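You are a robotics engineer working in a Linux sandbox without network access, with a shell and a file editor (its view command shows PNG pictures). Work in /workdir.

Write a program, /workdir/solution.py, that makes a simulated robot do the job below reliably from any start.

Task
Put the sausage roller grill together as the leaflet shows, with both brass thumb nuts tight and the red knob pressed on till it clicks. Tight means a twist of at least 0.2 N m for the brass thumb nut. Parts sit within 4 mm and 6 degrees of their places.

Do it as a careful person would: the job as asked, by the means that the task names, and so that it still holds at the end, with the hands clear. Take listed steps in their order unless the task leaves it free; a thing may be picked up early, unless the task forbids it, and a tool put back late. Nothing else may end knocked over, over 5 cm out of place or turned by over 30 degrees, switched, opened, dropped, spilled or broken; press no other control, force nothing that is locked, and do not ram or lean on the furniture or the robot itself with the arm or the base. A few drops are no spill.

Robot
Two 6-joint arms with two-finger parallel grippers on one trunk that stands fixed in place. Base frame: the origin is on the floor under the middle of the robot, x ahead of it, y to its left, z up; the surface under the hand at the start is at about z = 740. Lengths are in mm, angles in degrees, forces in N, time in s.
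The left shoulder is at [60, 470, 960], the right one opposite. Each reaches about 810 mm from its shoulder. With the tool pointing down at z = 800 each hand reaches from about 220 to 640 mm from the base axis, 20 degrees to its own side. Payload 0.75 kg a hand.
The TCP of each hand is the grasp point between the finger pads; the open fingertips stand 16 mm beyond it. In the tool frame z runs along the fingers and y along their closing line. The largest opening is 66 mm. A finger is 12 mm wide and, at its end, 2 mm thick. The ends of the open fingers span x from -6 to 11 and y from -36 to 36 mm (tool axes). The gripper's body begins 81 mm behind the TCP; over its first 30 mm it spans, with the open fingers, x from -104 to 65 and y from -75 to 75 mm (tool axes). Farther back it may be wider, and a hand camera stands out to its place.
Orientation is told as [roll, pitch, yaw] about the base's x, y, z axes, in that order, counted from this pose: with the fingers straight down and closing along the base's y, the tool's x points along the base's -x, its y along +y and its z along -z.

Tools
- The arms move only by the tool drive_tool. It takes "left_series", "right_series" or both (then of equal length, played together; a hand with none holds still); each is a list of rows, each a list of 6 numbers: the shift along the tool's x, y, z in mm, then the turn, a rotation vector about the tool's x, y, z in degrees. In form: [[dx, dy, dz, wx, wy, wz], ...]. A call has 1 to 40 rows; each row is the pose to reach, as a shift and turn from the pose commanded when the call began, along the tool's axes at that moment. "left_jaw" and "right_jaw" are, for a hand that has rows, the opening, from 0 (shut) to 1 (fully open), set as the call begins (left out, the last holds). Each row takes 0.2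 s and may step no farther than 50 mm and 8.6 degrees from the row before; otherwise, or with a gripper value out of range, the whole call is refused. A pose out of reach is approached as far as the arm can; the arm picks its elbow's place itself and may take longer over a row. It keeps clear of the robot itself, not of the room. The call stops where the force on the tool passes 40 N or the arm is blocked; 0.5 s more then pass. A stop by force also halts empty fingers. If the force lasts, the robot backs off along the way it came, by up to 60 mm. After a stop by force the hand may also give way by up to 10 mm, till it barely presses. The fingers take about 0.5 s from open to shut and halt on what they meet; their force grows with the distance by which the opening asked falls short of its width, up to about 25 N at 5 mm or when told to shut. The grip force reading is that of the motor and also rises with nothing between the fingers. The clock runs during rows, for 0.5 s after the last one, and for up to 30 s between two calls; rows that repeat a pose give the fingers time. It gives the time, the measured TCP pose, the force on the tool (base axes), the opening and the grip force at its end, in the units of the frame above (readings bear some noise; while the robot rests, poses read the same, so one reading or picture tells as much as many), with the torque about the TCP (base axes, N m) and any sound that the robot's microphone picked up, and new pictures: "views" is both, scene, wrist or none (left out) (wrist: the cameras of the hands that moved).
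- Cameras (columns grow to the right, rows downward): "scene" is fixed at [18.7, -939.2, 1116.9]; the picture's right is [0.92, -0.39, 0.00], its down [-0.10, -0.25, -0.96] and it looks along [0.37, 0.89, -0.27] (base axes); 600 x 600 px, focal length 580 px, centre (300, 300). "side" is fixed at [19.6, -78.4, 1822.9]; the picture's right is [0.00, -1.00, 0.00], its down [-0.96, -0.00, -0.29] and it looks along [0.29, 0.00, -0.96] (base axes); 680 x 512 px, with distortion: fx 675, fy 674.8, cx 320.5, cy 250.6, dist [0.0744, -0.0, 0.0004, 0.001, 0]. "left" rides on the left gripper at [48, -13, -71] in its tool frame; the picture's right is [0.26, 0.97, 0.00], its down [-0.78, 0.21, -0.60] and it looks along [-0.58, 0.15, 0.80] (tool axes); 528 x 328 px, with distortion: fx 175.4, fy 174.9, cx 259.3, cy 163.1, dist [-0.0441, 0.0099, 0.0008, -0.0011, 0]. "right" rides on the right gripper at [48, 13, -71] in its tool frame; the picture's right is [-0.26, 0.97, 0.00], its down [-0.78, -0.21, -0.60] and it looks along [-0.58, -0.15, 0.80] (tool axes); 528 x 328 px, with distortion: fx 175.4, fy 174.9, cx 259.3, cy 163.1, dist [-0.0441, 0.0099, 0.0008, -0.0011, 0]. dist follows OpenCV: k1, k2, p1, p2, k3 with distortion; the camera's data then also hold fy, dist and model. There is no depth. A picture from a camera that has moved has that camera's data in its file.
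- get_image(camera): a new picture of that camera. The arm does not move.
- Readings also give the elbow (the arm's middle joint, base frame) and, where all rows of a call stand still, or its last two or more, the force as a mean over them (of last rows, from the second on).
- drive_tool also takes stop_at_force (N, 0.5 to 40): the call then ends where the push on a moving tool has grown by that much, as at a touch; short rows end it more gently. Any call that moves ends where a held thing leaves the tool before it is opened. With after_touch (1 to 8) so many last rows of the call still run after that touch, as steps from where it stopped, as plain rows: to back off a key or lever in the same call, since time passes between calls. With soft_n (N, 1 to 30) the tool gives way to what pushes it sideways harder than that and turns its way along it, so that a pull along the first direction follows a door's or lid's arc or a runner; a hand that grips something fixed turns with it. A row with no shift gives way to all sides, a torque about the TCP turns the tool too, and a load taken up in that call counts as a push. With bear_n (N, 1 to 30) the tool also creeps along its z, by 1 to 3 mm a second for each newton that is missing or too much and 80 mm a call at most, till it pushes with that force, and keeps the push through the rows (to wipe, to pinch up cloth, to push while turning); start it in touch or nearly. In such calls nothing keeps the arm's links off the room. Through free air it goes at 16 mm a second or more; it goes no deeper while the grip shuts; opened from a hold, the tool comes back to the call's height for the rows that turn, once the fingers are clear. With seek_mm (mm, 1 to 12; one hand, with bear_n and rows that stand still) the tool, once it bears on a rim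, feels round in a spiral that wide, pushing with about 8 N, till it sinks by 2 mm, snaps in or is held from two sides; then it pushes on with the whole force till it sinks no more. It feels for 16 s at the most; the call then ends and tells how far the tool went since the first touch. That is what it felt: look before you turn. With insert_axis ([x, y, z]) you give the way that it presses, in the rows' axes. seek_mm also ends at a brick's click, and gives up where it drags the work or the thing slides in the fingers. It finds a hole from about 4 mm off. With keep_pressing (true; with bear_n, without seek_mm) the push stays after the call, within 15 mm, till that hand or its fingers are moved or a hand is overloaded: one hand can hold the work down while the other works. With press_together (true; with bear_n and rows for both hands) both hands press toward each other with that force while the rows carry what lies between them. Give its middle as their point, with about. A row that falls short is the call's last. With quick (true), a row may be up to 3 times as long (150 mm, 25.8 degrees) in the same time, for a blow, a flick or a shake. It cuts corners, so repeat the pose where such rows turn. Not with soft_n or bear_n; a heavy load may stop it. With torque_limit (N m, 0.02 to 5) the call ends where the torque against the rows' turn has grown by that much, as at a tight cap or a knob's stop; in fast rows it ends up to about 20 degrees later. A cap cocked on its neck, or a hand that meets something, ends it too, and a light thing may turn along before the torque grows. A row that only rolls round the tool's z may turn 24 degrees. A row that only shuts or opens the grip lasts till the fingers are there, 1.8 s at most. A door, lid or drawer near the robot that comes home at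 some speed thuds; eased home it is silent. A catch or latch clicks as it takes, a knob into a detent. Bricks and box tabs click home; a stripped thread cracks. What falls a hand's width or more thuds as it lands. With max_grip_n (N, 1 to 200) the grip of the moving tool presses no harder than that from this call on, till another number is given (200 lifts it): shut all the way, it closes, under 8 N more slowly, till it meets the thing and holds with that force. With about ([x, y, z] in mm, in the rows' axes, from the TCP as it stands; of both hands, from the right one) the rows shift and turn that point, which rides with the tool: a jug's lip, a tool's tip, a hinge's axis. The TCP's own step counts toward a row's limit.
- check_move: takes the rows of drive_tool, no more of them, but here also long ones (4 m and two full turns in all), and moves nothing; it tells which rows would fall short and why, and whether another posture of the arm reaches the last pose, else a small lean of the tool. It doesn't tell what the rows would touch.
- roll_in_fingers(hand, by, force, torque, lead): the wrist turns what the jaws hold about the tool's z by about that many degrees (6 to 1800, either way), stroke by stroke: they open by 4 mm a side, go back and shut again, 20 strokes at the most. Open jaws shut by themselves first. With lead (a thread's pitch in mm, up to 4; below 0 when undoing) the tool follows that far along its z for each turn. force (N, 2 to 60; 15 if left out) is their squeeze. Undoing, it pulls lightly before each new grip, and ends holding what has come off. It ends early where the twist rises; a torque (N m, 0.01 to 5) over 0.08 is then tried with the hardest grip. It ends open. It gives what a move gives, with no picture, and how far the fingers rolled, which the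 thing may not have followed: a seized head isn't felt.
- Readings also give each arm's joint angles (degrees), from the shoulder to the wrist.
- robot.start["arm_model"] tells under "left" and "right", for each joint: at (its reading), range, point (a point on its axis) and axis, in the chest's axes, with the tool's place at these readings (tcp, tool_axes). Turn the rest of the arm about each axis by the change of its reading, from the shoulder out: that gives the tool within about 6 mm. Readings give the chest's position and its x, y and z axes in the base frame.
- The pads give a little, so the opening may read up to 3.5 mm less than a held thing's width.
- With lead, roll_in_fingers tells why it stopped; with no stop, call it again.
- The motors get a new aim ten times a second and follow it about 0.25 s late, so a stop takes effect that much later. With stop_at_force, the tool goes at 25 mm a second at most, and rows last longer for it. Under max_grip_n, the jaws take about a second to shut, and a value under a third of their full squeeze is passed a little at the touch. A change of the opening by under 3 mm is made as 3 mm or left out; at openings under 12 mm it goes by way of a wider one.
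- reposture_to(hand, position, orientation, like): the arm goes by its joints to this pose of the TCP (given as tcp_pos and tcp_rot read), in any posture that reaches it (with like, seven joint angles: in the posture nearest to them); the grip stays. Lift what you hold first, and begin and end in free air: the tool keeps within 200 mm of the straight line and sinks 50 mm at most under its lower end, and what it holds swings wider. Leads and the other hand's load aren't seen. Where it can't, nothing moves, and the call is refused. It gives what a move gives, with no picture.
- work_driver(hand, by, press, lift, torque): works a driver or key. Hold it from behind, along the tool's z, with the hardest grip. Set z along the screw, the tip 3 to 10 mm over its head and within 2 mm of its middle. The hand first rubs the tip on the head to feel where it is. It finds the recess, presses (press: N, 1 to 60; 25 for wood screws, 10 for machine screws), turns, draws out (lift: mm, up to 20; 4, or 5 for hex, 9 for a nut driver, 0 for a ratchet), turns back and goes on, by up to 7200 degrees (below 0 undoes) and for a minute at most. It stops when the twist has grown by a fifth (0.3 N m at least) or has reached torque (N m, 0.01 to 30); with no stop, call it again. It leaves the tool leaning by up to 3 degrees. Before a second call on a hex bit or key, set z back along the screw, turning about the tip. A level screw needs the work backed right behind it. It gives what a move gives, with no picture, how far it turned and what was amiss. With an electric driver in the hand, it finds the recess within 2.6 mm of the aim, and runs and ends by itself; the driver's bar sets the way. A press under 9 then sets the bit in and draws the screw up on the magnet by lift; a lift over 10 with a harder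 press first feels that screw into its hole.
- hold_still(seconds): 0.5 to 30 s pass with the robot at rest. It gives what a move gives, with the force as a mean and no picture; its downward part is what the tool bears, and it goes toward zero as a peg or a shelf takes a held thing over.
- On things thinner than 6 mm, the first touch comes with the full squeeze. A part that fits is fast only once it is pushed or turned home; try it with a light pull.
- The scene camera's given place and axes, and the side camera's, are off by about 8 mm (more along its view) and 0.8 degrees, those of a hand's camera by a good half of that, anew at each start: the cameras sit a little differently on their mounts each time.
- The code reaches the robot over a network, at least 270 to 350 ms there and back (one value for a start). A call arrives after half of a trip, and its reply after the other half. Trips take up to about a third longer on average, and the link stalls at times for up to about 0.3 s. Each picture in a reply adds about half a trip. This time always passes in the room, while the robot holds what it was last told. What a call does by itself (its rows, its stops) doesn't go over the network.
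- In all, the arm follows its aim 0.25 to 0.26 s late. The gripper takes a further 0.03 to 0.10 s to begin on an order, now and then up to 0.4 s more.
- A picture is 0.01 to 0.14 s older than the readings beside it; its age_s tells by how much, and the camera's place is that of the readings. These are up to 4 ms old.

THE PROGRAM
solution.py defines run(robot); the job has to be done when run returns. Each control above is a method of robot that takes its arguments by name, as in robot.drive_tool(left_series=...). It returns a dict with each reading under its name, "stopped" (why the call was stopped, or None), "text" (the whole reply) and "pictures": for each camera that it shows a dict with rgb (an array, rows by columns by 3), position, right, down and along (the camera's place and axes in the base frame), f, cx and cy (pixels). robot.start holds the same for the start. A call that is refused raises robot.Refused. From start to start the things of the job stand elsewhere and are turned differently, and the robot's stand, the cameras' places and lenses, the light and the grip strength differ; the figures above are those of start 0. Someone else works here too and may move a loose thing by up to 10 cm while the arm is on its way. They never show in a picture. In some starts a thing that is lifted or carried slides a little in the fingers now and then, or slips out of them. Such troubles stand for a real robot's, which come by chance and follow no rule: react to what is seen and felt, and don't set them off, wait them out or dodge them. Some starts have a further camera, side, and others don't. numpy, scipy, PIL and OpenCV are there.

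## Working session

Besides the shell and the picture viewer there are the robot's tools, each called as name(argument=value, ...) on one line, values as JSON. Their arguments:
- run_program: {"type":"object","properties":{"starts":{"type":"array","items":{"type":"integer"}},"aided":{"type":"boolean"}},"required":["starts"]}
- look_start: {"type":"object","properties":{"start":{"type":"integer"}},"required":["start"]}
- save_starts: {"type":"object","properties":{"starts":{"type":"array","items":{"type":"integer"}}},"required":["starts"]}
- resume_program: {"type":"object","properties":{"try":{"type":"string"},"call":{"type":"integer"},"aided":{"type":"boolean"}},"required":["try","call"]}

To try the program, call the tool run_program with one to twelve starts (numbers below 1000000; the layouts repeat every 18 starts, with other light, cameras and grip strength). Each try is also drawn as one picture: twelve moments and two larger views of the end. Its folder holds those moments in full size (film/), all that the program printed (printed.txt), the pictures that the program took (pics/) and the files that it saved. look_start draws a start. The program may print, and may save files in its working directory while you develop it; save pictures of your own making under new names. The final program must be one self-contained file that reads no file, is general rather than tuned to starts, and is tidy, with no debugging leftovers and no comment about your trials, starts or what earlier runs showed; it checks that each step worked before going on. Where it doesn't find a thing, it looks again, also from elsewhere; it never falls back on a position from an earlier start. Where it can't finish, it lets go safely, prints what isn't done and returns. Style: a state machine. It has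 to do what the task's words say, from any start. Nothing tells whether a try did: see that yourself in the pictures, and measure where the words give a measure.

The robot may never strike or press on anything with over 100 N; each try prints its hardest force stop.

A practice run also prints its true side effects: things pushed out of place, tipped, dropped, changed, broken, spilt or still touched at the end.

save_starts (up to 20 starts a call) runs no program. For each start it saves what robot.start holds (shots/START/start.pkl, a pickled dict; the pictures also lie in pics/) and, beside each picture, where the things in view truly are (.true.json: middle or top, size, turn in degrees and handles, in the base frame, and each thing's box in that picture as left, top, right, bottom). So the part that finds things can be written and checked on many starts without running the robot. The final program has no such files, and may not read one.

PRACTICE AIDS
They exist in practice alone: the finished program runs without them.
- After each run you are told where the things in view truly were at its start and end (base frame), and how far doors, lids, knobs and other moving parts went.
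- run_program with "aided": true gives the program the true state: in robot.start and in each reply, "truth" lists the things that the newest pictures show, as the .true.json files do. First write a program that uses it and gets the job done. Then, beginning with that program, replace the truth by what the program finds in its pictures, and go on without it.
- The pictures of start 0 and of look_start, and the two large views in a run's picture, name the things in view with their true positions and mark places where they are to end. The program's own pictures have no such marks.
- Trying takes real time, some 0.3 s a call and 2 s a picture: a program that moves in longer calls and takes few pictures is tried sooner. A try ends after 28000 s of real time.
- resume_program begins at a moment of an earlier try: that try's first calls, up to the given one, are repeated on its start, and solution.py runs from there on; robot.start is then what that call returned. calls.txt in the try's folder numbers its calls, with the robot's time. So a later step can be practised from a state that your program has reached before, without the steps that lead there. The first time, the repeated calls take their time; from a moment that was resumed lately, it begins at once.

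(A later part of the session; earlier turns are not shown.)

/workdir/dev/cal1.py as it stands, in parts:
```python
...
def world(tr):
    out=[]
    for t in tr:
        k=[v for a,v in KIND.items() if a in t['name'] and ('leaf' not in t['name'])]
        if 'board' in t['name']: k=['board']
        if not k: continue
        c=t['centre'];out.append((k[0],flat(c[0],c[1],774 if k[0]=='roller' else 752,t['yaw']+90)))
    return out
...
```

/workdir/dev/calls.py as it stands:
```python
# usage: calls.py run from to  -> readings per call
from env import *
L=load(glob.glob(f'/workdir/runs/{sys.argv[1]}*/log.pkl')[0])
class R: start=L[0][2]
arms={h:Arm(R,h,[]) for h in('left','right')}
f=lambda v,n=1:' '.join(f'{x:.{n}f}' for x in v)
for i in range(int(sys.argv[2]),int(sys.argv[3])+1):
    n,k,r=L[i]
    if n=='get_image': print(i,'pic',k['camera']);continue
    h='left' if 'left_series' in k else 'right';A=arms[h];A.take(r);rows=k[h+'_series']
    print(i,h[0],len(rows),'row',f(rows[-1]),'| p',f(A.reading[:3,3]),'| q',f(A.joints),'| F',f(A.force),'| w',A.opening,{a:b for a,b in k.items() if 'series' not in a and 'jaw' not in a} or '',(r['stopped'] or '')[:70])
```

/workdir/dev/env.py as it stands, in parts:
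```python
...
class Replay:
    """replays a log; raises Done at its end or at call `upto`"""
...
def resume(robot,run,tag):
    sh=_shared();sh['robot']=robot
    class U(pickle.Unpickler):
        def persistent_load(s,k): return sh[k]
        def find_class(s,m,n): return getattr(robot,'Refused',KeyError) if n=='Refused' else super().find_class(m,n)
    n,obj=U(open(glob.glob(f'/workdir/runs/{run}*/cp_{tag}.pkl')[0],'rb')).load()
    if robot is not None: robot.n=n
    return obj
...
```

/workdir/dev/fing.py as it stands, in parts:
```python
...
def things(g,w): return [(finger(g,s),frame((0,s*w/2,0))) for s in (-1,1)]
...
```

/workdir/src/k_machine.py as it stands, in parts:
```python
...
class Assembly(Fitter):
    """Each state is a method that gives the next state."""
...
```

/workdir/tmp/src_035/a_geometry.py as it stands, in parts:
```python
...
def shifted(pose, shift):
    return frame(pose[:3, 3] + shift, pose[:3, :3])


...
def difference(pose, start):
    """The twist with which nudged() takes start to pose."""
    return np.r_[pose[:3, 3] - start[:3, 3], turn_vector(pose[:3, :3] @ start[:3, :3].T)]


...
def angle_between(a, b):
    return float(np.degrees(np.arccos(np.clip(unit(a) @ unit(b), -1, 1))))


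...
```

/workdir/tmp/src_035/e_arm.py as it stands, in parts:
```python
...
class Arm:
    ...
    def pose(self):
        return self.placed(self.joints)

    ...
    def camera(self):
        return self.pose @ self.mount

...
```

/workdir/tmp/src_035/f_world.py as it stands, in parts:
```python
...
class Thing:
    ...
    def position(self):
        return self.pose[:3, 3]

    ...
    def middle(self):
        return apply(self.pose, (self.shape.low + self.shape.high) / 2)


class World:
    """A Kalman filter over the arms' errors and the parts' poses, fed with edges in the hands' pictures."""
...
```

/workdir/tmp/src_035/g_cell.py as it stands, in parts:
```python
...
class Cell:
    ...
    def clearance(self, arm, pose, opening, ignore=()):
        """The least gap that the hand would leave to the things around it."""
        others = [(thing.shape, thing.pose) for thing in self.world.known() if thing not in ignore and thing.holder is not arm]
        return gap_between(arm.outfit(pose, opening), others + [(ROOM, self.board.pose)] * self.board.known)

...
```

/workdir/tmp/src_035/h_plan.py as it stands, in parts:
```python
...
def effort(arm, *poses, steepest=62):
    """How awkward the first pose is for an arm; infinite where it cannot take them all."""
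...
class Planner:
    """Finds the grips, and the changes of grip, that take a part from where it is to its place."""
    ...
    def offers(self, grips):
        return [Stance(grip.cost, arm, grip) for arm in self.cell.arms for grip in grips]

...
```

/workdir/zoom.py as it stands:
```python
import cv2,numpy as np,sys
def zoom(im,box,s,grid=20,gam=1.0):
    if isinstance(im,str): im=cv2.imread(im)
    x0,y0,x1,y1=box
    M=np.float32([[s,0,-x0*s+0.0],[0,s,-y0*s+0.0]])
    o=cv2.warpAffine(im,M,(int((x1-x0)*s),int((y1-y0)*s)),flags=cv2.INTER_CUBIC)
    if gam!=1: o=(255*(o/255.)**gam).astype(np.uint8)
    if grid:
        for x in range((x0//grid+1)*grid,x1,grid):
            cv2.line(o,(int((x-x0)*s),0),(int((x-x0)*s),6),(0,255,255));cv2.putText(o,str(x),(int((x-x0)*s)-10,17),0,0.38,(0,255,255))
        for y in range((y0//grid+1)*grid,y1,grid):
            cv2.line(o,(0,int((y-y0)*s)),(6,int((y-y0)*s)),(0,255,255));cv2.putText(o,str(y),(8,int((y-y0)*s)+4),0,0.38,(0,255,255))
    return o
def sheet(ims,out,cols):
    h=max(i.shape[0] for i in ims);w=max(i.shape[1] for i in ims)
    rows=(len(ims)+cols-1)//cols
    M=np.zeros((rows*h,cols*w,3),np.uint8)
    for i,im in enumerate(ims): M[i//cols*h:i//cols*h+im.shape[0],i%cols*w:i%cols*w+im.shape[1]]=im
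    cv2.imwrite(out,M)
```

```bash
cd /workdir/dev; export OMP_NUM_THREADS=1 OPENBLAS_NUM_THREADS=1; cat > t51.py <<'E'
from env import *
import env, rp
run=sys.argv[1]
R=Replay(run,6);R.n=0;env.save=lambda *a:None
oc=World.candidates
def cand(s,arm,t,c):
    r=oc(s,arm,t,c);print('cands',np.round(r,2));print('nominal cam',arm.camera[:3,3].round(1));global C0;C0=arm.camera;return r
World.candidates=cand
om=World.match
def match(s,arm,g,*a):
    c=arm.camera;b=s.things[0].local
    r=om(s,arm,g,*a)
    if s.things[0] in g:
        print(arm.name,'match',r,'cam',difference(arm.camera,c).round(1),'board',s.things[0].position.round(1),'from',b[:3,3].round(1),'off',arm.offsets.round(1),difference(arm.base,arm.shoulder).round(1),arm.slack.round(1), 'sd',np.sqrt(np.diag(s.covariance))[48:54].round(1))
    return r
World.match=match
try: Assembly(R).run()
except Done: pass
E
python t51.py 035_start76
```

```text
cands [[  0.52 444.   -88.    -2.  ]
 [  0.43 444.   -40.    -2.  ]
 [  0.42 444.     0.    -2.  ]]
nominal cam [ 201.4 -173.  1163.1]
right match 67.10384922538779 cam [-1.7 -1.2 -0.9 -1.3 -0.1  1.1] board [449.3 -99.9 752. ] from [444. -88. 752.] off [ 0.3  0.1  0.  -0.6  0.8 -0.9] [-0.2  0.5  0.1 -0.1 -0.   0. ] [-0.  0.  0. -0. -0.  0.] sd [10.6 14.5  0.3  0.1  0.1  2.6]
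right match 66.99391105572415 cam [-1.4  6.3 -5.6  0.9  0.6  1.4] board [443.4 -58.1 752. ] from [444. -40. 752.] off [ 0.4  0.5  0.3  1.1 -1.4 -0.8] [ 0.   0.7 -0.7 -0.2  0.1  0. ] [ 0.  0. -0.  0. -0.  0.] sd [11.  15.8  0.3  0.1  0.1  2.6]
right match 68.69425401122872 cam [-1.8 11.3 -8.9  1.9  0.8  2.3] board [439.1 -34.5 752. ] from [444.   0. 752.] off [ 0.6  0.7  0.4  1.8 -2.6 -1.3] [ 0.2  1.4 -1.1 -0.3  0.1  0. ] [ 0.   0.  -0.1  0.  -0.   0. ] sd [11.4 15.4  0.3  0.1  0.1  2.6]
left match 49.94453689435116 cam [-5.   0.7  3.3 -0.2  2.4  1.5] board [443.2 -40.  752. ] from [439.1 -34.5 752. ] off [ 0.2 -0.2 -0.1 -2.1  1.4 -1.4] [-0.2  0.2  0.3 -0.1  0.   0. ] [-0.  0.  0.  0.  0.  0.] sd [ 7.7 14.2  0.3  0.1  0.1  1.5]
cands [[  0.92 444.   168.     0.  ]
 [  0.86 388.   172.     0.  ]
 [  0.74 388.   144.    -3.  ]]
nominal cam [ 205.4  168.5 1163.3]
```

```bash
cd /workdir; grep -n "TROUBLE\|^== " runs/035_start80/log.txt | tail -42 | head -24; awk '/== choose nut 2/{f=1} f' runs/035_start80/log.txt | cut -c1-170 | head -60; ls runs/035_start80/cp_tr*
```

```text
288:== fasten bar 1 444.0 call 224
289:== check bar 1 444.0 call 224
291:== choose bar 2 444.0 call 224
293:== fetch bar 2 444.0 call 224
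302:== fit bar 2 462.5 call 232
333:== fasten bar 2 516.3 call 255
334:== check bar 2 516.3 call 255
336:== choose nut 1 516.3 call 255
338:== fetch nut 1 516.3 call 255
349:== fit nut 1 536.7 call 264
351:TROUBLE in fit: stopped in row 6 (right hand): the held thing left the tool; the commanded pose is now the measured one
353:== recover nut 1 539.7 call 265
357:== fetch nut 1 553.0 call 274
368:== fit nut 1 569.2 call 283
383:== fasten nut 1 587.8 call 293
434:== check nut 1 799.5 call 360
436:== choose nut 2 799.5 call 360
438:== fetch nut 2 799.5 call 360
439:TROUBLE in fetch: no way was found to bring nut 2 to its place
441:== recover nut 2 799.5 call 360
446:== fetch nut 2 813.2 call 368
447:TROUBLE in fetch: no way was found to bring nut 2 to its place
449:== recover nut 2 813.2 call 368
454:== fetch nut 2 827.1 call 376
== choose nut 2 799.5 call 360
checkpoint nut2 call 360
== fetch nut 2 799.5 call 360
TROUBLE in fetch: no way was found to bring nut 2 to its place
checkpoint trouble360 call 360
== recover nut 2 799.5 call 360
      track body 0 0.71/120 119.0 [ 0.4  0.   0.  -0.  -0.  -0.1]
      track body 1 0.72/122 122.6 [ 0.5  0.   0.  -0.  -0.  -0.1]
      track nut 0 0.80/37 14.5 [-0.3  0.1 -0.  -0.  -0.   0. ]
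      track nut 1 0.80/37 14.6 [-0.3  0.1 -0.  -0.  -0.   0. ]
== fetch nut 2 813.2 call 368
TROUBLE in fetch: no way was found to bring nut 2 to its place
checkpoint trouble368 call 368
== recover nut 2 813.2 call 368
      track body 0 0.74/120 116.5 [ 0.2  0.3 -0.  -0.  -0.  -0.1]
      track body 1 0.74/118 115.4 [ 0.2  0.3 -0.  -0.  -0.  -0.1]
      track nut 0 0.80/37 14.9 [-0.3 -0.1 -0.  -0.  -0.   0. ]
      track nut 1 0.80/37 14.9 [-0.3 -0.1 -0.  -0.  -0.   0. ]
== fetch nut 2 827.1 call 376
TROUBLE in fetch: no way was found to bring nut 2 to its place
checkpoint trouble376 call 376
== recover nut 2 827.1 call 376
      track body 0 0.70/119 103.5 [ 0.3  0.   0.  -0.   0.  -0. ]
      track body 1 0.71/117 104.3 [ 0.3  0.   0.  -0.   0.   0. ]
      track nut 0 0.79/38 14.8 [-0.   0.2 -0.  -0.  -0.  -0. ]
      track nut 1 0.79/38 14.9 [-0.   0.2 -0.  -0.  -0.  -0. ]
== fetch nut 2 841.2 call 384
TROUBLE in fetch: no way was found to bring nut 2 to its place
checkpoint trouble384 call 384
== recover nut 2 841.2 call 384
      track body 0 0.72/114 107.6 [ 0.3  0.1  0.  -0.   0.  -0.1]
      track body 1 0.71/114 107.1 [ 0.3  0.1  0.  -0.   0.  -0.1]
      track nut 0 0.79/36 13.7 [-0.  -0.2 -0.  -0.  -0.   0. ]
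      track nut 1 0.79/36 14.2 [-0.1 -0.2 -0.  -0.  -0.   0. ]
== fetch nut 2 855.3 call 392
TROUBLE in fetch: no way was found to bring nut 2 to its place
checkpoint trouble392 call 392
== recover nut 2 855.3 call 392
      track body 0 0.73/116 109.3 [ 0.4  0.1 -0.  -0.   0.   0. ]
      track body 1 0.74/113 108.9 [ 0.4  0.1 -0.  -0.   0.   0. ]
      track nut 0 0.80/36 14.5 [-0.1  0.  -0.   0.  -0.   0. ]
      track nut 1 0.80/36 14.5 [-0.1  0.1 -0.   0.  -0.   0. ]
== fetch nut 2 870.0 call 400
TROUBLE in fetch: no way was found to bring nut 2 to its place
checkpoint trouble400 call 400
== recover nut 2 870.0 call 400
      track body 0 0.74/113 110.1 [ 0.4  0.1  0.  -0.   0.  -0.1]
      track body 1 0.73/113 109.2 [ 0.4  0.1  0.  -0.   0.  -0.1]
      track nut 0 0.79/36 14.2 [ 0.2 -0.  -0.  -0.  -0.  -0. ]
      track nut 1 0.79/36 14.2 [ 0.2 -0.  -0.  -0.  -0.  -0. ]
== fetch nut 2 884.1 call 408
TROUBLE in fetch: no way was found to bring nut 2 to its place
checkpoint trouble408 call 408
== recover nut 2 884.1 call 408
      track body 0 0.74/112 107.5 [ 0.3  0.1  0.  -0.   0.   0. ]
      track body 1 0.73/112 106.9 [ 0.3  0.1  0.  -0.   0.   0.1]
      track nut 0 0.79/36 13.9 [-0.3 -0.1 -0.  -0.  -0.  -0. ]
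      track nut 1 0.79/36 13.9 [-0.3 -0.1 -0.  -0.  -0.  -0. ]
== fetch nut 2 898.4 call 416
TROUBLE in fetch: no way was found to bring nut 2 to its place
runs/035_start80/cp_trouble265.pkl
runs/035_start80/cp_trouble360.pkl
runs/035_start80/cp_trouble368.pkl
runs/035_start80/cp_trouble376.pkl
runs/035_start80/cp_trouble384.pkl
runs/035_start80/cp_trouble392.pkl
runs/035_start80/cp_trouble400.pkl
runs/035_start80/cp_trouble408.pkl
runs/035_start80/cp_trouble416.pkl
```

```bash
cd /workdir; sed -n 338,357p runs/035_start80/log.txt | cut -c1-170; cd dev;  export OMP_NUM_THREADS=1 OPENBLAS_NUM_THREADS=1; python calls.py 035_start80 255 266 | cut -c1-150; cat > t52.py <<'E'
from env import *
class R: pass
r=R();r.Refused=KeyError
A=resume(r,'035_start80','nut2')
n=[t for t in A.world.all('nut') if t not in A.fitted][0]
print(n.middle.round(1),angle_between(n.pose[:3,2],Z),n.pose[:3,2],A.body.position,A.board.position)
P=Planner(A,n)
for cost,arm,grip,_ in P.offers(GRIPS['nut']):
    ok=[];why=collections.Counter()
    for s in SYMMETRIES['nut']:
        tool=n.pose@s@grip.pose
        ps=tool, shifted(tool, 30 * Z), shifted(tool, -STANDOFF * tool[:3, 2])
        if tool[2,2]>-.45: continue
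        e=effort(arm,*ps)
        if e==np.inf: why['trunk' if not all(map(arm.keeps_off_trunk,ps)) else 'reach']+=1
        else: ok.append(round(A.clearance(arm,tool,40,[n]),1))
    if why or ok: print(arm.name,round(angle_between(grip.pose[:3,2],-Z)),dict(why),ok)
E
python t52.py | head -60; grep -n "ROOM\|HAND" ../src/d_parts.py
```

```text
== fetch nut 1 516.3 call 255
plan [('r', 0, [0.0, 0.0, 20.0]), ('r', 0, [0.0, 0.0, 20.0])]
      ODD board 0.22/140
      track nut 0 0.78/41 15.6 [ 0.2 -0.4 -0.   0.   0.  -0. ]
      track nut 1 0.80/41 16.3 [ 0.3 -0.4 -0.   0.   0.  -0. ]
      track nut 0 0.77/51 18.1 [-0.2 -0.2 -0.  -0.   0.  -0. ]
      settle [-0.1  0.2 -0.6 -0.1  0.3  0.2] [1.5 1.2 2.6] 
  gripped nut 25.2 [ 0.   0.2 -0.6  0.1  0.3  0.2]
      ODD board 0.28/139
      track nut 0 0.70/54 15.8 [ 0.2 -0.1 -0.3 -0.2  0.4 -0. ]
      track nut 1 0.73/54 17.7 [ 1.  -0.1 -0.8 -0.2  3.   0. ]
== fit nut 1 536.7 call 264
stopped: stopped in row 6 (right hand): the held thing left the tool; the commanded pose is now the measured one
TROUBLE in fit: stopped in row 6 (right hand): the held thing left the tool; the commanded pose is now the measured one
checkpoint trouble265 call 265
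== recover nut 1 539.7 call 265
      track body 0 0.73/119 103.2 [ 0.6 -0.1 -0.  -0.   0.  -0. ]
      track body 1 0.73/118 103.0 [ 0.6 -0.1 -0.  -0.   0.  -0. ]
    spotted nut [ 265. -125.  748.] 0.81/16
== fetch nut 1 553.0 call 274
255 pic right
256 r 36 row -113.2 128.2 -62.6 -26.7 -11.7 135.2 | p 320.1 -105.0 935.5 | q 56.0 30.4 -13.1 -3.6 70.8 14.9 | F 6.1 8.2 -0.9 | w 40.8  
257 r 6 row 31.1 3.9 128.6 -0.9 2.8 12.2 | p 302.7 -119.8 817.7 | q 55.8 37.4 0.7 -1.5 50.6 27.1 | F 0.4 1.7 2.6 | w 40.8  
258 pic right
259 r 3 row -0.1 -1.2 33.1 0.3 0.3 -0.9 | p 304.8 -120.4 784.2 | q 55.6 41.8 1.1 -1.8 46.3 26.4 | F 0.5 1.7 3.2 | w 40.8  
260 pic right
261 r 3 row 2.1 2.5 13.8 -0.3 0.1 0.8 | p 303.7 -120.2 769.8 | q 55.6 43.7 1.2 -1.4 44.5 26.4 | F 1.5 1.2 2.6 | w 40.8  
262 r 4 row 0.0 0.0 0.0 0.0 0.0 0.0 | p 303.8 -120.0 769.5 | q 55.6 43.7 1.3 -1.4 44.2 26.7 | F 0.8 1.0 7.1 | w 25.2  
263 r 3 row -7.6 2.7 -43.0 -0.7 -1.7 0.1 | p 303.8 -120.8 797.6 | q 55.6 40.1 0.8 -1.5 48.6 26.9 | F 1.2 0.2 -5.1 | w 25.2  
264 pic right
265 r 9 row -51.2 -66.6 -116.2 1.3 1.3 -15.3 | p 311.8 -123.0 935.8 | q 54.7 27.7 -9.2 -1.5 70.9 24.1 | F 0.2 -0.9 0.9 | w 0.0  stopped in row 6 (righ
266 l 3 row 0.0 0.0 0.0 0.0 0.0 0.0 | p 327.9 427.4 1041.9 | q -9.1 -6.4 10.7 0.1 84.0 8.1 | F -1.9 -0.5 -0.4 | w 36.8  
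[ 264.5 -125.   748.1] 179.99724388986604 [ 0. -0. -1.] [ 468.64 -106.67  752.55] [ 458.61 -106.04  750.73]
left 130 {'trunk': 11, 'reach': 10} [np.float64(-16.6), np.float64(-18.7), np.float64(-16.5)]
left 125 {'trunk': 11, 'reach': 10} [np.float64(-28.3), np.float64(-28.7), np.float64(-28.2)]
left 120 {'trunk': 11, 'reach': 10} [np.float64(-39.8), np.float64(-39.7), np.float64(-39.7)]
left 120 {'reach': 10, 'trunk': 11} [np.float64(-9.0), np.float64(-10.8), np.float64(-18.3)]
left 125 {'reach': 10, 'trunk': 11} [np.float64(-5.8), np.float64(-10.3), np.float64(-16.6)]
left 130 {'reach': 10, 'trunk': 11} [np.float64(-5.9), np.float64(-10.3), np.float64(-16.5)]
right 130 {'trunk': 11, 'reach': 5} [np.float64(-29.9), np.float64(-29.8), np.float64(-30.0), np.float64(-28.6), np.float64(-29.9), np.float64(-16.5), np.float64(-16.6), np.float64(-16.7)]
right 125 {'trunk': 11, 'reach': 6} [np.float64(-29.8), np.float64(-30.0), np.float64(-28.6), np.float64(-29.9), np.float64(-28.3), np.float64(-28.3), np.float64(-28.4)]
right 120 {'trunk': 11, 'reach': 7} [np.float64(-39.6), np.float64(-39.6), np.float64(-39.7), np.float64(-39.7), np.float64(-39.8), np.float64(-39.8)]
right 120 {'reach': 8, 'trunk': 11} [np.float64(-30.0), np.float64(-28.1), np.float64(-21.1), np.float64(-22.5), np.float64(-11.2)]
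right 125 {'reach': 7, 'trunk': 11} [np.float64(-28.0), np.float64(-30.0), np.float64(-19.9), np.float64(-19.1), np.float64(-21.1), np.float64(-6.7)]
right 130 {'reach': 5, 'trunk': 11} [np.float64(-25.0), np.float64(-23.7), np.float64(-30.0), np.float64(-18.6), np.float64(-16.5), np.float64(-14.1), np.float64(-5.9), np.float64(-5.9)]
161:FINGERS, HAND, ROOM = (finger_shape(-1), finger_shape(1)), hand_shape(), room_shape()
162:HAND_CORNERS = HAND.skin[ConvexHull(HAND.skin).vertices]
```

```bash
cd /workdir; awk '/== choose the pan/{f=1} f' runs/035_start82/log.txt | cut -c1-170 | head -42; cd dev; export OMP_NUM_THREADS=1 OPENBLAS_NUM_THREADS=1; python calls.py 035_start82 28 50 | cut -c1-160
```

```text
== choose the pan 60.9 call 27
checkpoint thepan call 27
== fetch the pan 60.9 call 27
plan [('r', 10, [-105.0, 5.0, 20.0]), ('r', 10, [-105.0, 5.0, 20.0])]
      track pan 0 0.67/171 46.0 [-0.4 -0.2  0.2  0.  -0.   0. ]
      track pan 1 0.67/172 45.8 [-0.5 -0.2  0.2  0.  -0.   0. ]
      ODD body 0.12/29
      track pan 0 0.61/175 37.3 [-0. -0.  0. -0.  0.  0.]
      settle [-1.1 -0.   0.6 -0.2  0.2 -0. ] [-9.1 -3.4  8.1] 
      settle [ 0.7 -0.2  0.5 -0.3 -0.2 -0.1] [-8.9 -2.8  6.8] 
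  gripped pan 26.4 [ 0.7 -0.2  0.5 -0.3 -0.2 -0.1]
      track pan 0 0.56/164 24.7 [-0.1 -0.   1.3 -0.5  0.4 -0.1]
      track pan 1 0.56/162 25.9 [-0.1 -0.   1.5 -0.5  0.4 -0.1]
      track pan 0 0.53/178 21.4 [ 0.1 -0.  -0.4  0.4 -0.2  0.2]
      track pan 1 0.51/172 18.9 [-1.2 -0.1 -1.7  0.1  2.1 -0.1]
      settle [-0.2  0.1  1.2  0.1 -0.2 -0. ] [-3.8 -1.   5.4] 
      track pan 0 0.61/186 29.6 [-4.2 -0.1  0.5  0.   0.3  0.1]
      track pan 1 0.58/186 31.3 [-8.3 -0.1  0.2  0.   0.   0. ]
== fetch the pan 108.5 call 43
plan [('r', 5, [93.0, -2.0, 21.0]), ('r', 5, [93.0, -2.0, 21.0])]
      track pan 0 0.80/182 68.8 [-1.3  0.   0.5 -0.  -0.2  0.1]
      track pan 1 0.80/184 69.1 [-1.4  0.   0.6 -0.  -0.2  0.1]
      track pan 0 0.72/157 41.7 [ 0.7  0.1 -0.  -0.   0.1 -0. ]
      settle [-1.5  0.3  1.   0.  -0.  -0.1] [-7.5 -3.   8.5] 
      settle [ 1.1  1.1  0.8  0.3 -0.1 -0.1] [-6.8 -1.4  9.6] 
      settle [ 1.5  1.2  0.8  0.3 -0.1 -0.5] [-3.   0.6 11.1] blocked
  gripped pan 2.6 [-1.6 -1.2  0.8 -0.3  0.1 -0.5]
      track pan 0 0.66/104 21.6 [-1.4 -0.1  1.5 -1.3  0.   0.2]
      track pan 1 0.55/106 13.0 [-1.6 -0.1  1.5 -1.4  3.1 -0.2]
== fit the pan 132.1 call 54
      track pan 0 0.29/61 -11.8 [-0.1 -0.1  0.6 -0.5  2.5 -0.3]
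      track pan 1 0.40/66 -2.6 [-2.4 -0.1  2.4 -0.5  4.8 -0.3]
      settle [-1.4  1.8 -2.9 -0.4  0.3 -0. ] [11.6  9.  -2. ] 
      settle [-1.   1.6 -3.4 -0.   0.1 -0.3] [11.7 10.3 -3.6] 
      settle [-0.5  1.4 -0.7  0.2 -0.  -0.5] [10.8 10.4 -3.9] 
      settle [-0.3  1.4  1.2  0.  -0.1 -0.2] [ 6.7  5.3 -4.5] 
      track pan 0 0.19/65 None [0. 0. 0. 0. 0. 0.]
      track pan 1 0.25/65 None [0. 0. 0. 0. 0. 0.]
TROUBLE in fit: the pan has shifted in the fingers
checkpoint trouble61 call 61
== recover the pan 142.6 call 61
stopped: stopped in row 4 (right hand): the held thing left the tool; the commanded pose is now the measured one
28 r 21 row 40.2 -327.5 -1.0 7.1 16.8 -74.2 | p 455.0 -338.0 815.8 | q 21.8 39.5 -2.0 -8.3 57.6 -63.5 | F 1.9 0.1 3.0 | w 39.9  
29 pic right
30 r 3 row 2.3 -0.6 31.4 0.3 0.2 0.0 | p 453.6 -344.1 785.5 | q 21.4 42.4 0.1 -9.6 52.2 -62.6 | F 1.5 0.5 3.3 | w 39.9  
31 pic right
32 r 3 row -1.6 -4.9 11.8 0.2 -0.2 -0.4 | p 453.4 -345.7 772.1 | q 21.2 44.4 -0.1 -9.7 51.1 -62.6 | F -9.1 -3.4 8.1 | w 39.6  
33 r 2 row -0.1 -0.9 0.5 0.0 -0.0 0.0 | p 455.1 -346.0 772.0 | q 21.2 44.4 -0.2 -10.0 50.9 -62.2 | F -8.9 -2.8 6.8 | w 39.6  
34 r 4 row 0.0 0.0 0.0 0.0 0.0 0.0 | p 456.1 -345.8 772.1 | q 21.1 44.5 -0.4 -10.0 50.8 -62.8 | F -8.5 -3.0 6.9 | w 26.4  
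35 r 3 row 4.2 -2.0 -40.4 1.1 -0.7 0.2 | p 452.6 -346.7 795.4 | q 21.0 41.5 -0.5 -9.1 54.8 -63.8 | F 0.7 1.0 -8.3 | w 26.4  
36 pic right
37 r 36 row 24.4 -146.4 -152.2 -21.5 -5.9 143.7 | p 607.0 -344.5 958.2 | q 9.8 60.0 -68.2 8.9 98.5 65.4 | F -17.9 -2.7 -5.8 | w 26.4  
38 r 25 row -41.6 3.4 152.8 -2.1 3.4 33.3 | p 632.5 -355.5 805.7 | q 7.0 69.4 -56.4 12.9 76.3 92.2 | F 1.7 0.6 1.2 | w 26.7  
39 pic right
40 r 7 row -8.2 -4.0 32.6 0.8 -0.2 0.6 | p 628.4 -356.1 774.4 | q 7.0 71.5 -54.4 13.1 73.0 91.9 | F -3.8 -1.0 5.4 | w 26.7 {'stop_at_force': 25} 
41 r 3 row 0.0 0.0 0.0 0.0 0.0 0.0 | p 629.4 -356.1 774.2 | q 7.0 71.8 -55.0 13.1 73.3 92.0 | F -5.5 -0.9 4.0 | w 52.5  
42 r 3 row 3.8 4.5 -64.4 -1.9 0.0 -0.1 | p 627.7 -363.4 813.5 | q 6.4 67.9 -55.1 12.7 77.4 92.5 | F 2.1 0.3 -4.8 | w 52.5  
43 pic right
44 r 36 row 47.8 -87.6 -123.7 2.7 -0.9 -98.0 | p 544.6 -347.9 954.0 | q 10.2 40.9 -33.1 9.9 82.0 0.2 | F 14.5 2.9 0.6 | w 16.5  
45 r 17 row 124.1 -14.9 143.6 0.9 3.6 -81.2 | p 425.1 -356.5 821.9 | q 13.5 31.2 11.1 9.9 47.9 -84.1 | F 2.4 0.4 3.9 | w 16.5  
46 pic right
47 r 3 row 1.5 1.1 35.4 0.4 0.5 0.6 | p 423.4 -354.7 785.6 | q 14.3 35.7 12.7 9.7 41.2 -82.7 | F 2.5 0.2 3.0 | w 16.5  
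48 pic right
49 r 3 row -2.0 -5.6 11.1 0.1 -0.3 -0.5 | p 423.4 -352.2 773.9 | q 14.5 37.6 12.4 10.4 39.8 -83.6 | F -7.5 -3.0 8.5 | w 16.2  
50 r 2 row 1.8 -1.7 0.6 0.0 -0.0 0.3 | p 426.1 -351.4 773.7 | q 14.4 37.9 11.9 10.8 39.9 -84.0 | F -6.8 -1.4 9.6 | w 15.8  
```

```bash
cd /workdir/dev; export OMP_NUM_THREADS=1 OPENBLAS_NUM_THREADS=1; python calls.py 035_start82 51 66 | cut -c1-160; python rp.py 035_start82 thepan fetch 3 1.2 43 48 54 56 61 66 2>&1 | tail -3
```

```text
51 r 2 row 2.2 4.9 2.2 -0.7 0.2 0.2 | p 426.5 -351.3 773.7 | q 14.4 38.0 11.8 10.8 39.9 -83.6 | F -3.0 0.6 11.1 | w 16.2  
52 r 4 row 0.0 0.0 0.0 0.0 0.0 0.0 | p 426.6 -351.4 773.7 | q 14.3 38.0 11.8 10.8 40.0 -83.9 | F -1.1 1.0 10.9 | w 2.6  
53 r 3 row -6.8 -6.1 -40.8 1.6 -0.4 -0.1 | p 422.2 -353.1 798.1 | q 14.3 34.5 11.5 9.7 44.9 -82.6 | F -0.6 0.4 -8.2 | w 2.6  
54 pic right
55 r 14 row -244.0 -47.6 -72.0 1.0 -0.2 8.8 | p 477.5 -117.8 912.9 | q 38.4 49.5 -40.3 5.0 75.9 -43.8 | F 1.7 1.2 1.6 | w 3.3  
56 pic right
57 r 4 row 8.1 -3.6 11.3 1.4 -5.3 1.1 | p 476.0 -122.3 883.3 | q 37.1 48.0 -31.5 8.3 66.0 -45.8 | F 11.6 9.0 -2.0 | w 4.0  
58 r 2 row 0.4 -1.3 -2.5 0.2 -0.2 0.1 | p 476.4 -122.5 882.9 | q 37.0 47.8 -31.0 8.5 65.3 -45.7 | F 11.7 10.3 -3.6 | w 3.6  
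59 r 2 row 0.1 -1.0 -2.6 0.2 -0.2 0.1 | p 476.9 -122.8 885.5 | q 36.9 47.4 -30.9 8.6 65.2 -45.7 | F 10.8 10.4 -3.9 | w 3.6  
60 r 2 row -1.1 -2.6 -3.8 0.3 -0.0 -0.6 | p 477.1 -122.8 887.4 | q 37.0 47.4 -31.3 8.4 65.7 -45.9 | F 6.7 5.3 -4.5 | w 3.6  
61 pic right
62 l 3 row 0.0 0.0 0.0 0.0 0.0 0.0 | p 335.3 421.6 1043.0 | q -12.1 -4.9 9.1 2.9 84.0 -1.2 | F -0.1 -0.1 0.3 | w 66.0  
63 l 3 row -4.8 2.1 -43.1 -0.0 0.6 -0.4 | p 336.6 421.4 1085.8 | q -12.0 -4.2 0.3 2.9 92.8 -1.3 | F -4.9 0.9 -4.3 | w 66.0  
64 r 14 row 225.3 -2.4 60.3 -2.9 0.9 -9.5 | p 479.2 -137.8 942.9 | q 35.5 42.8 -34.0 8.1 72.7 -47.9 | F -8.4 -6.4 -1.3 | w 0.0  stopped in row 4 (right hand): t
65 l 3 row 0.0 0.0 0.0 0.0 0.0 0.0 | p 337.5 421.4 1087.0 | q -12.0 -4.0 -0.1 2.9 93.0 -1.3 | F -1.3 0.5 -1.4 | w 66.0  
66 l 3 row -0.8 2.0 -44.7 0.1 0.0 -0.4 | p 335.8 421.2 1130.2 | q -12.1 -3.1 -9.2 3.0 101.3 -1.0 | F -4.6 0.2 -5.0 | w 66.0  
Trouble in fit: the pan has shifted in the fingers
Trouble in recover: stopped in row 4 (right hand): the held thing left the tool; the commanded pose is now the measured one
end 79 get_image
```

View /workdir/tmp/a.png

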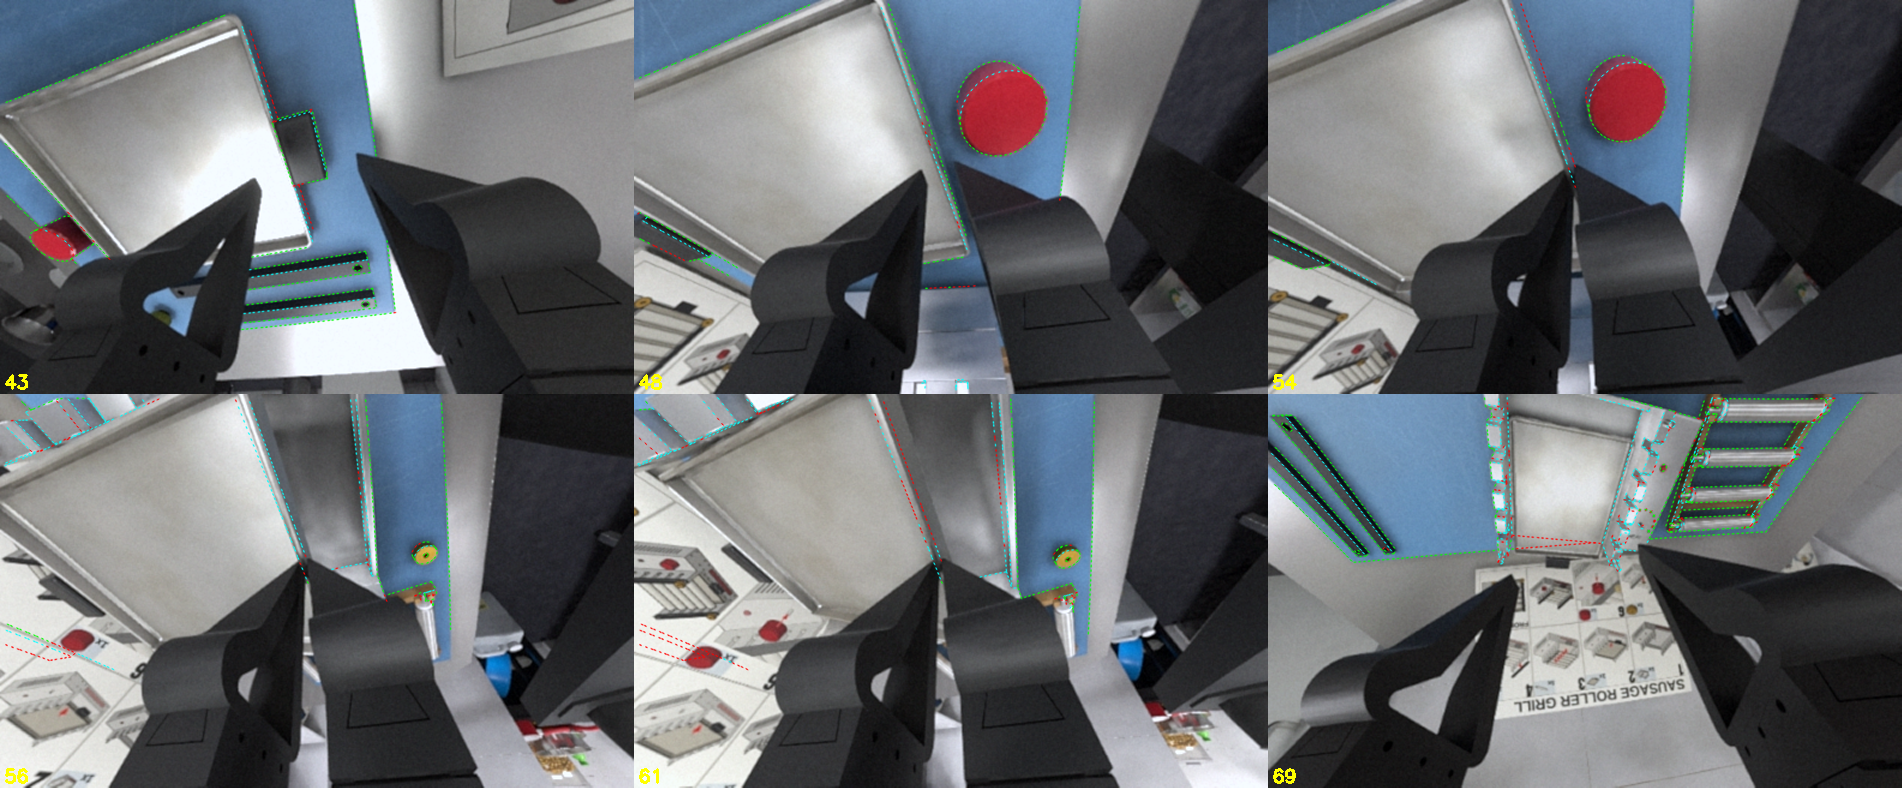

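```bash
cd /workdir; ls -d runs/*_start{10,28,46,64,82}; for r in runs/*_start{10,28,46,64}; do [ -f $r/log.txt ] && grep -q "93.0" $r/log.txt && { echo $r; awk '/plan.*93.0/{f=1} /== choose roller 1/{f=0} f' $r/log.txt | grep -v "settle\|ODD" | cut -c1-150 | head -24; }; done; grep -n "def pan_shape" -A16 src/d_parts.py
```

```text
runs/010_start10
runs/011_start10
runs/023_start28
runs/024_start46
runs/026_start64
runs/031_start64
runs/033_start64
runs/034_start64
runs/035_start82
runs/024_start46
plan [('r', 0, [93.0, -3.0, 20.0]), ('r', 0, [93.0, -3.0, 20.0])]
      track pan 0 0.77/149 51.3 [-1.9 -0.1  0.4  0.  -0.1  0.1]
      track pan 1 0.77/150 53.2 [-2.  -0.1  0.5  0.  -0.1  0.1]
      track pan 0 0.51/96 8.7 [ 0.3  0.1  0.1  0.   0.  -0.1]
  gripped pan 2.6 [-1.8 -0.9  1.1 -0.1  0.1  0.2]
      track pan 0 0.54/54 -0.8 [ 0.  -0.2  1.1 -1.5  3.3 -1.1]
      track pan 1 0.54/56 4.1 [ 3.1 -0.2  0.7 -0.9  8.  -0.8]
== fit the pan 140.5 call 66
      track pan 0 0.62/34 6.0 [ 1.2 -0.1  0.2 -0.3 -0.1 -0.5]
      track pan 1 0.60/34 5.9 [ 1.7 -0.1 -0.6 -0.2  2.5 -0.4]
      track pan 0 0.66/36 8.7 [ 0.8 -0.1  0.3 -0.2 -1.3 -0.4]
      track pan 1 0.65/37 8.6 [ 1.2 -0.1 -0.1 -0.3 -1.  -0.4]
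  steer [[1.8, 2.1, -1.0], [1.8, 2.8, 0.5], [1.2, 2.8, -2.7], [1.2, 2.1, -4.2]] 0.69/52
      track pan 0 0.63/36 8.0 [ 0.5 -0.1  0.2 -0.1 -1.  -0.3]
      track pan 1 0.63/37 7.9 [ 0.6 -0.1  0.3 -0.2 -1.1 -0.3]
  steer [[0.8, -0.6, -1.2], [0.8, 1.0, -0.5], [-0.5, 1.0, -2.7], [-0.5, -0.6, -3.4]] 0.67/50
      track pan 0 0.72/35 11.0 [ 0.4 -0.1  0.1  0.  -1.2 -0.1]
      track pan 1 0.74/32 10.8 [ 0.5 -0.1  0.2 -0.  -1.7 -0.1]
  lowered [[-1.4, -1.1, -4.0], [-1.4, -1.9, -4.5], [-0.7, -2.0, -9.5], [-0.7, -1.2, -9.0]] [-6.1 -5.8 -0.5]
      track pan 0 0.45/33 1.6 [ 0.1 -0.   0.1  0.1 -0.4  0. ]
      track pan 1 0.65/31 3.8 [ -2.6   0.    2.9   0.  -14.6   0.4]
  steer [[-2.1, 0.2, 9.9], [-2.1, -0.3, 8.1], [-1.7, -0.3, 5.3], [-1.7, 0.2, 7.1]] 0.70/52
stopped: stopped in row 2 (right hand): the force on the tool passed its limit at 42 N (the readings are from after the stop); the commanded pose is n
TROUBLE in fit: stopped in row 2 (right hand): the force on the tool passed its limit at 42 N (the readings are from after the stop); the commanded po
runs/026_start64
plan [('r', 5, [93.0, -2.0, 21.0]), ('r', 5, [93.0, -2.0, 21.0])]
      track pan 0 0.72/162 49.8 [ 1.  -0.9  0.4  0.  -0.1  0. ]
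      track pan 1 0.73/164 51.7 [ 1.1 -1.   0.4  0.  -0.1 -0. ]
      track pan 0 0.73/124 32.7 [ 0.5  0.   0.1  0.   0.1 -0.1]
  gripped pan 2.5 [-0.5  0.2  0.6  0.1  0.2  0.1]
      track pan 0 0.59/65 7.5 [ 0.7 -0.   1.5 -1.3  2.6  0.5]
      track pan 1 0.56/66 9.6 [ 2.2 -0.   3.1 -0.2  2.5 -0.1]
== fit the pan 117.2 call 53
      track pan 0 0.72/41 12.8 [-0.2  0.   0.1 -0.3  0.   0.1]
      track pan 1 0.73/41 13.0 [ 0.   0.   0.1 -0.3  0.1  0.2]
      track pan 0 0.72/41 12.8 [ 0.   0.  -0.2 -0.2 -0.2  0.2]
      track pan 1 0.73/41 13.2 [ 0.1  0.  -0.2 -0.2 -0.3  0.2]
  steer [[-0.2, 0.7, -3.3], [-0.2, 0.2, -1.9], [0.2, 0.2, -1.7], [0.2, 0.7, -3.1]] 0.72/71
      track pan 0 0.70/41 12.4 [ 0.   0.  -0.3 -0.  -0.2  0.1]
      track pan 1 0.68/42 11.7 [ 0.1  0.  -0.4 -0.1 -0.1  0.2]
  lowered [[-0.2, 1.1, -6.6], [-0.2, 0.2, -6.5], [0.5, 0.2, -7.3], [0.5, 1.1, -7.4]] [-0.2  0.2 -0.9]
  down [[-0.5, 0.1, 41.5], [-0.5, -0.1, 41.0], [-0.4, -0.1, 40.9], [-0.4, 0.1, 41.4]] [1.6 2.1 1.3]
  down [[0.7, 0.1, 24.3], [0.7, -0.2, 25.5], [1.0, -0.2, 25.7], [1.0, 0.1, 24.5]] [ 2.1 -0.3  1.7]
  down [[0.1, 0.2, 10.8], [0.1, -0.0, 10.5], [0.2, -0.1, 10.0], [0.2, 0.2, 10.4]] [1.4 1.4 1.3]
  down [[-0.3, -0.5, 4.3], [-0.3, -0.1, 3.0], [-0.7, -0.1, 2.8], [-0.7, -0.5, 4.1]] [-4.7 -3.4  6.1]
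  down [[-3.6, -0.2, 3.4], [-3.6, -1.6, 3.5], [-2.5, -1.7, 2.2], [-2.5, -0.3, 2.2]] [-5.9 -4.2  7.9]
      track pan 0 0.61/96 18.5 [-2.4 -0.3  0.   0.  -0.   0.1]
      track pan 1 0.69/80 20.5 [-6.2 -1.1 -4.9  1.6  1.9  0.1]
  released True [[-2.3, -0.4, -0.0], [-2.3, -0.2, -0.0], [-2.5, -0.2, 0.1], [-2.5, -0.4, 0.0]]
runs/031_start64
plan [('r', 5, [93.0, -2.0, 21.0]), ('r', 5, [93.0, -2.0, 21.0])]
      track pan 0 0.75/160 50.8 [-1.2 -0.5  0.6  0.  -0.2 -0.2]
      track pan 1 0.77/161 54.7 [-1.4 -0.6  0.6  0.  -0.2 -0.2]
      track pan 0 0.62/116 24.2 [ 0.3  0.  -0.  -0.   0.1 -0.1]
  gripped pan 2.5 [-0.6 -0.3  0.7 -0.2 -0.   0.1]
      track pan 0 0.46/67 -0.4 [ 0.8  0.   2.2 -0.9  0.6  0.5]
      track pan 1 0.47/64 3.1 [ 2.5 -0.   2.3 -0.7  1.5 -0.2]
== fit the pan 131.7 call 60
      track pan 0 0.73/42 13.1 [ 0.4 -0.1  0.7  0.1  1.4 -0.1]
      track pan 1 0.70/40 11.7 [ 0.8 -0.1  0.9  0.3  1.7 -0.2]
      track pan 0 0.68/42 11.4 [ 0.4 -0.1  0.3  0.2  0.2 -0.1]
      track pan 1 0.69/40 11.4 [ 0.5 -0.1  0.2  0.2  0.2 -0.1]
  steer [[0.8, 0.5, -0.8], [0.8, 1.0, -0.7], [0.4, 1.0, -0.3], [0.4, 0.5, -0.5]] 0.76/67
      track pan 0 0.63/40 6.9 [ 0.  -0.1 -0.9  0.4 -0.5 -0.1]
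      track pan 1 0.67/40 9.8 [ 0.3 -0.  -1.3  0.5 -0.2 -0. ]
  lowered [[0.8, -1.1, -2.7], [0.8, -0.1, -4.2], [-0.0, -0.1, -5.8], [0.0, -1.1, -4.4]] [-6.8 -5.3 -0.6]
  down [[-2.6, 1.3, 45.8], [-2.6, -0.2, 44.9], [-1.4, -0.2, 44.5], [-1.4, 1.3, 45.4]] [-3.  -2.1 -0.3]
  down [[1.1, 0.0, 28.0], [1.1, 1.0, 28.8], [0.3, 1.0, 29.3], [0.3, 0.0, 28.5]] [-2.2 -2.3  0.4]
  down [[-0.9, 1.3, 15.1], [-0.9, -0.2, 14.7], [0.3, -0.2, 13.7], [0.3, 1.3, 14.1]] [ 0.8 -0.5  1.1]
  down [[-0.7, -1.0, 2.3], [-0.8, -0.0, 1.3], [-1.5, -0.0, 1.4], [-1.5, -1.0, 2.4]] [0.4 0.  2.9]
  down [[-1.5, 0.5, -1.3], [-1.6, -0.1, -1.7], [-1.1, -0.1, -1.3], [-1.1, 0.5, -0.9]] [-2.  -0.7  4. ]
      track pan 0 0.67/86 21.0 [-2.3 -0.5 -0.1  0.  -0.1  0.3]
      track pan 1 0.66/77 18.6 [-2.1 -1.  -5.1  2.   2.7  0.1]
  released True [[-1.9, -1.0, -0.3], [-1.9, -0.0, -0.0], [-2.7, -0.0, 0.0], [-2.7, -1.0, -0.2]]
runs/033_start64
plan [('r', 5, [93.0, -2.0, 21.0]), ('r', 5, [93.0, -2.0, 21.0])]
      track pan 0 0.79/167 61.6 [ 1.  -0.8  0.4  0.  -0.1 -0.1]
      track pan 1 0.78/168 62.5 [ 1.1 -0.8  0.4  0.  -0.1 -0.1]
      track pan 0 0.75/121 31.4 [0.6 0.1 0.1 0.  0.1 0. ]
  gripped pan 2.5 [-1.  -0.8  0.3 -0.1  0.3 -0.4]
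      track pan 0 0.58/64 7.2 [ 0.2  0.   1.6 -1.3  0.9  0.2]
      track pan 1 0.57/66 10.2 [ 0.8 -0.1  3.7 -0.3  0.4 -0.3]
== fit the pan 147.6 call 63
      track pan 0 0.72/43 12.9 [-0.3  0.   0.1 -0.2  1.2  0.2]
      track pan 1 0.73/42 13.8 [-0.7  0.   0.1 -0.2  1.5  0.3]
      track pan 0 0.70/42 12.4 [-0.   0.   0.  -0.2  0.2  0.2]
      track pan 1 0.74/41 13.8 [-0.2  0.  -0.  -0.2  0.1  0.2]
  steer [[0.5, 0.4, -1.7], [0.5, -0.0, -0.2], [0.9, -0.1, -0.3], [0.9, 0.4, -1.7]] 0.72/67
      track pan 0 0.69/42 12.0 [-0.2  0.  -0.5 -0.  -0.5  0.2]
      track pan 1 0.72/40 12.7 [-0.2  0.  -0.6 -0.  -0.4  0.3]
  lowered [[-0.1, 1.5, -5.9], [-0.1, 0.4, -6.0], [0.7, 0.4, -6.8], [0.7, 1.5, -6.8]] [-6.  -5.  -1.7]
  down [[-0.3, 0.1, 40.0], [-0.3, 0.2, 40.0], [-0.4, 0.2, 40.0], [-0.4, 0.1, 40.0]] [-2.3 -2.1  0.7]
  down [[-1.4, 0.2, 26.1], [-1.4, -0.7, 25.9], [-0.6, -0.7, 24.9], [-0.6, 0.2, 25.2]] [ 0.  -1.3  0.9]
  down [[-0.2, 0.3, 8.8], [-0.2, 1.0, 9.2], [-0.7, 1.0, 10.4], [-0.7, 0.3, 10.0]] [-2.7 -2.2  0.4]
  down [[-2.8, -0.1, 4.7], [-2.8, -1.1, 3.3], [-2.0, -1.1, 2.2], [-1.9, -0.1, 3.6]] [ 1.3 -0.5  5. ]
  down [[-2.7, -0.6, 4.3], [-2.7, -1.2, 3.2], [-2.2, -1.2, 1.4], [-2.2, -0.6, 2.4]] [-2.5 -2.2  8.8]
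      track pan 0 0.64/87 19.5 [-1.9 -0.3 -0.1  0.  -0.   0. ]
      track pan 1 0.70/77 19.9 [-6.1 -1.1 -6.   1.6  2.1  0.1]
  released True [[-1.9, -0.3, -0.2], [-1.9, -0.3, -0.1], [-2.0, -0.3, 0.0], [-2.0, -0.3, -0.1]]
runs/034_start64
plan [('r', 5, [93.0, -2.0, 21.0]), ('r', 5, [93.0, -2.0, 21.0])]
      track pan 0 0.78/166 60.1 [-1.7 -0.7  0.4  0.  -0.1 -0.1]
      track pan 1 0.77/168 59.8 [-1.8 -0.8  0.5  0.  -0.1 -0.1]
      track pan 0 0.67/127 28.7 [ 0.5  0.   0.1 -0.   0.1 -0. ]
  gripped pan 2.5 [ 0.7 -0.2  0.4  0.  -0.2  0. ]
      track pan 0 0.57/65 5.9 [ 0.8 -0.   1.4 -1.3  2.5  0.5]
      track pan 1 0.56/66 9.8 [ 2.3 -0.1  3.4 -0.1  2.4 -0.1]
== fit the pan 146.8 call 60
      track pan 0 0.72/40 12.8 [-0.1 -0.1  0.3 -0.   0.   0.1]
      track pan 1 0.52/45 3.2 [ 2.3 -0.  -3.1  0.  10.3 -0.2]
      track pan 0 0.67/42 11.1 [ 0.2 -0.1  0.2 -0.  -0.1  0.1]
      track pan 1 0.68/40 11.0 [ 0.3 -0.1  0.2 -0.  -0.   0.1]
  steer [[0.1, 0.3, -1.7], [0.1, -0.1, -0.8], [0.4, -0.1, -1.2], [0.4, 0.3, -2.1]] 0.72/68
      track pan 0 0.67/42 11.1 [ 0.1 -0.   0.2  0.   0.   0. ]
      track pan 1 0.70/42 12.2 [ 0.7 -0.   0.1  0.  -0.1  0. ]
  lowered [[-0.3, -0.7, -2.7], [-0.3, -0.4, -3.5], [-0.6, -0.4, -4.3], [-0.5, -0.7, -3.4]] [-2.9 -2.5 -0.4]
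  down [[-0.9, -1.6, 49.3], [-0.9, -1.4, 48.5], [-1.0, -1.4, 47.5], [-1.0, -1.6, 48.3]] [-1.4 -2.3  2.6]
  down [[-0.0, 0.8, 29.2], [-0.0, 0.4, 29.6], [0.3, 0.4, 30.2], [0.3, 0.8, 29.8]] [-1.9 -1.5 -0.3]
  down [[0.5, -0.4, 17.9], [0.5, -0.0, 17.1], [0.2, -0.0, 17.1], [0.2, -0.4, 17.9]] [-2.   0.2  4.3]
  down [[-0.2, 0.6, -0.3], [-0.2, 1.1, 0.7], [-0.6, 1.1, 0.6], [-0.6, 0.6, -0.3]] [0.4 0.  3.9]
      track pan 0 0.59/88 15.9 [-0.4 -0.2 -0.1  0.  -0.  -0.1]
      track pan 1 0.65/76 17.8 [-1.5 -0.8 -5.5  2.1  2.6  0.1]
  released True [[-0.5, -0.1, -0.2], [-0.5, -0.3, -0.1], [-0.3, -0.3, -0.1], [-0.3, -0.1, -0.2]]
== fasten the pan 177.7 call 76
70:def pan_shape():
71-    """The origin lies under the middle of the tray, and the handle points along -x."""
72-    shape, deep, wide, high = Shape(), 94.2, 77.5, 15.2
73-    shape.box((-deep, deep), (-wide, wide), (0, 2), STEEL, edges=False)
74-    for side in (-1, 1):
75-        shape.box(sorted((side * deep, side * (deep - 2.5))), (-wide, wide), (0, high), STEEL, edges=False)
76-        shape.box((-deep, deep), sorted((side * wide, side * (wide - 2.5))), (0, high), STEEL, edges=False)
77-    for z in (0, high):
78-        corners = rectangle((deep, wide), z)
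79-        for a, b in zip(corners, np.roll(corners, -1, axis=0)):
80-            shape.line(a + 5 * unit(b - a), b - 5 * unit(b - a))
81-    shape.box((-117.8, -deep), (-21.3, 21.3), (2, 18.4), BLACK)
82-    return shape.finish()
83-
84-
85-def roller_shape():
86-    shape = Shape()
```

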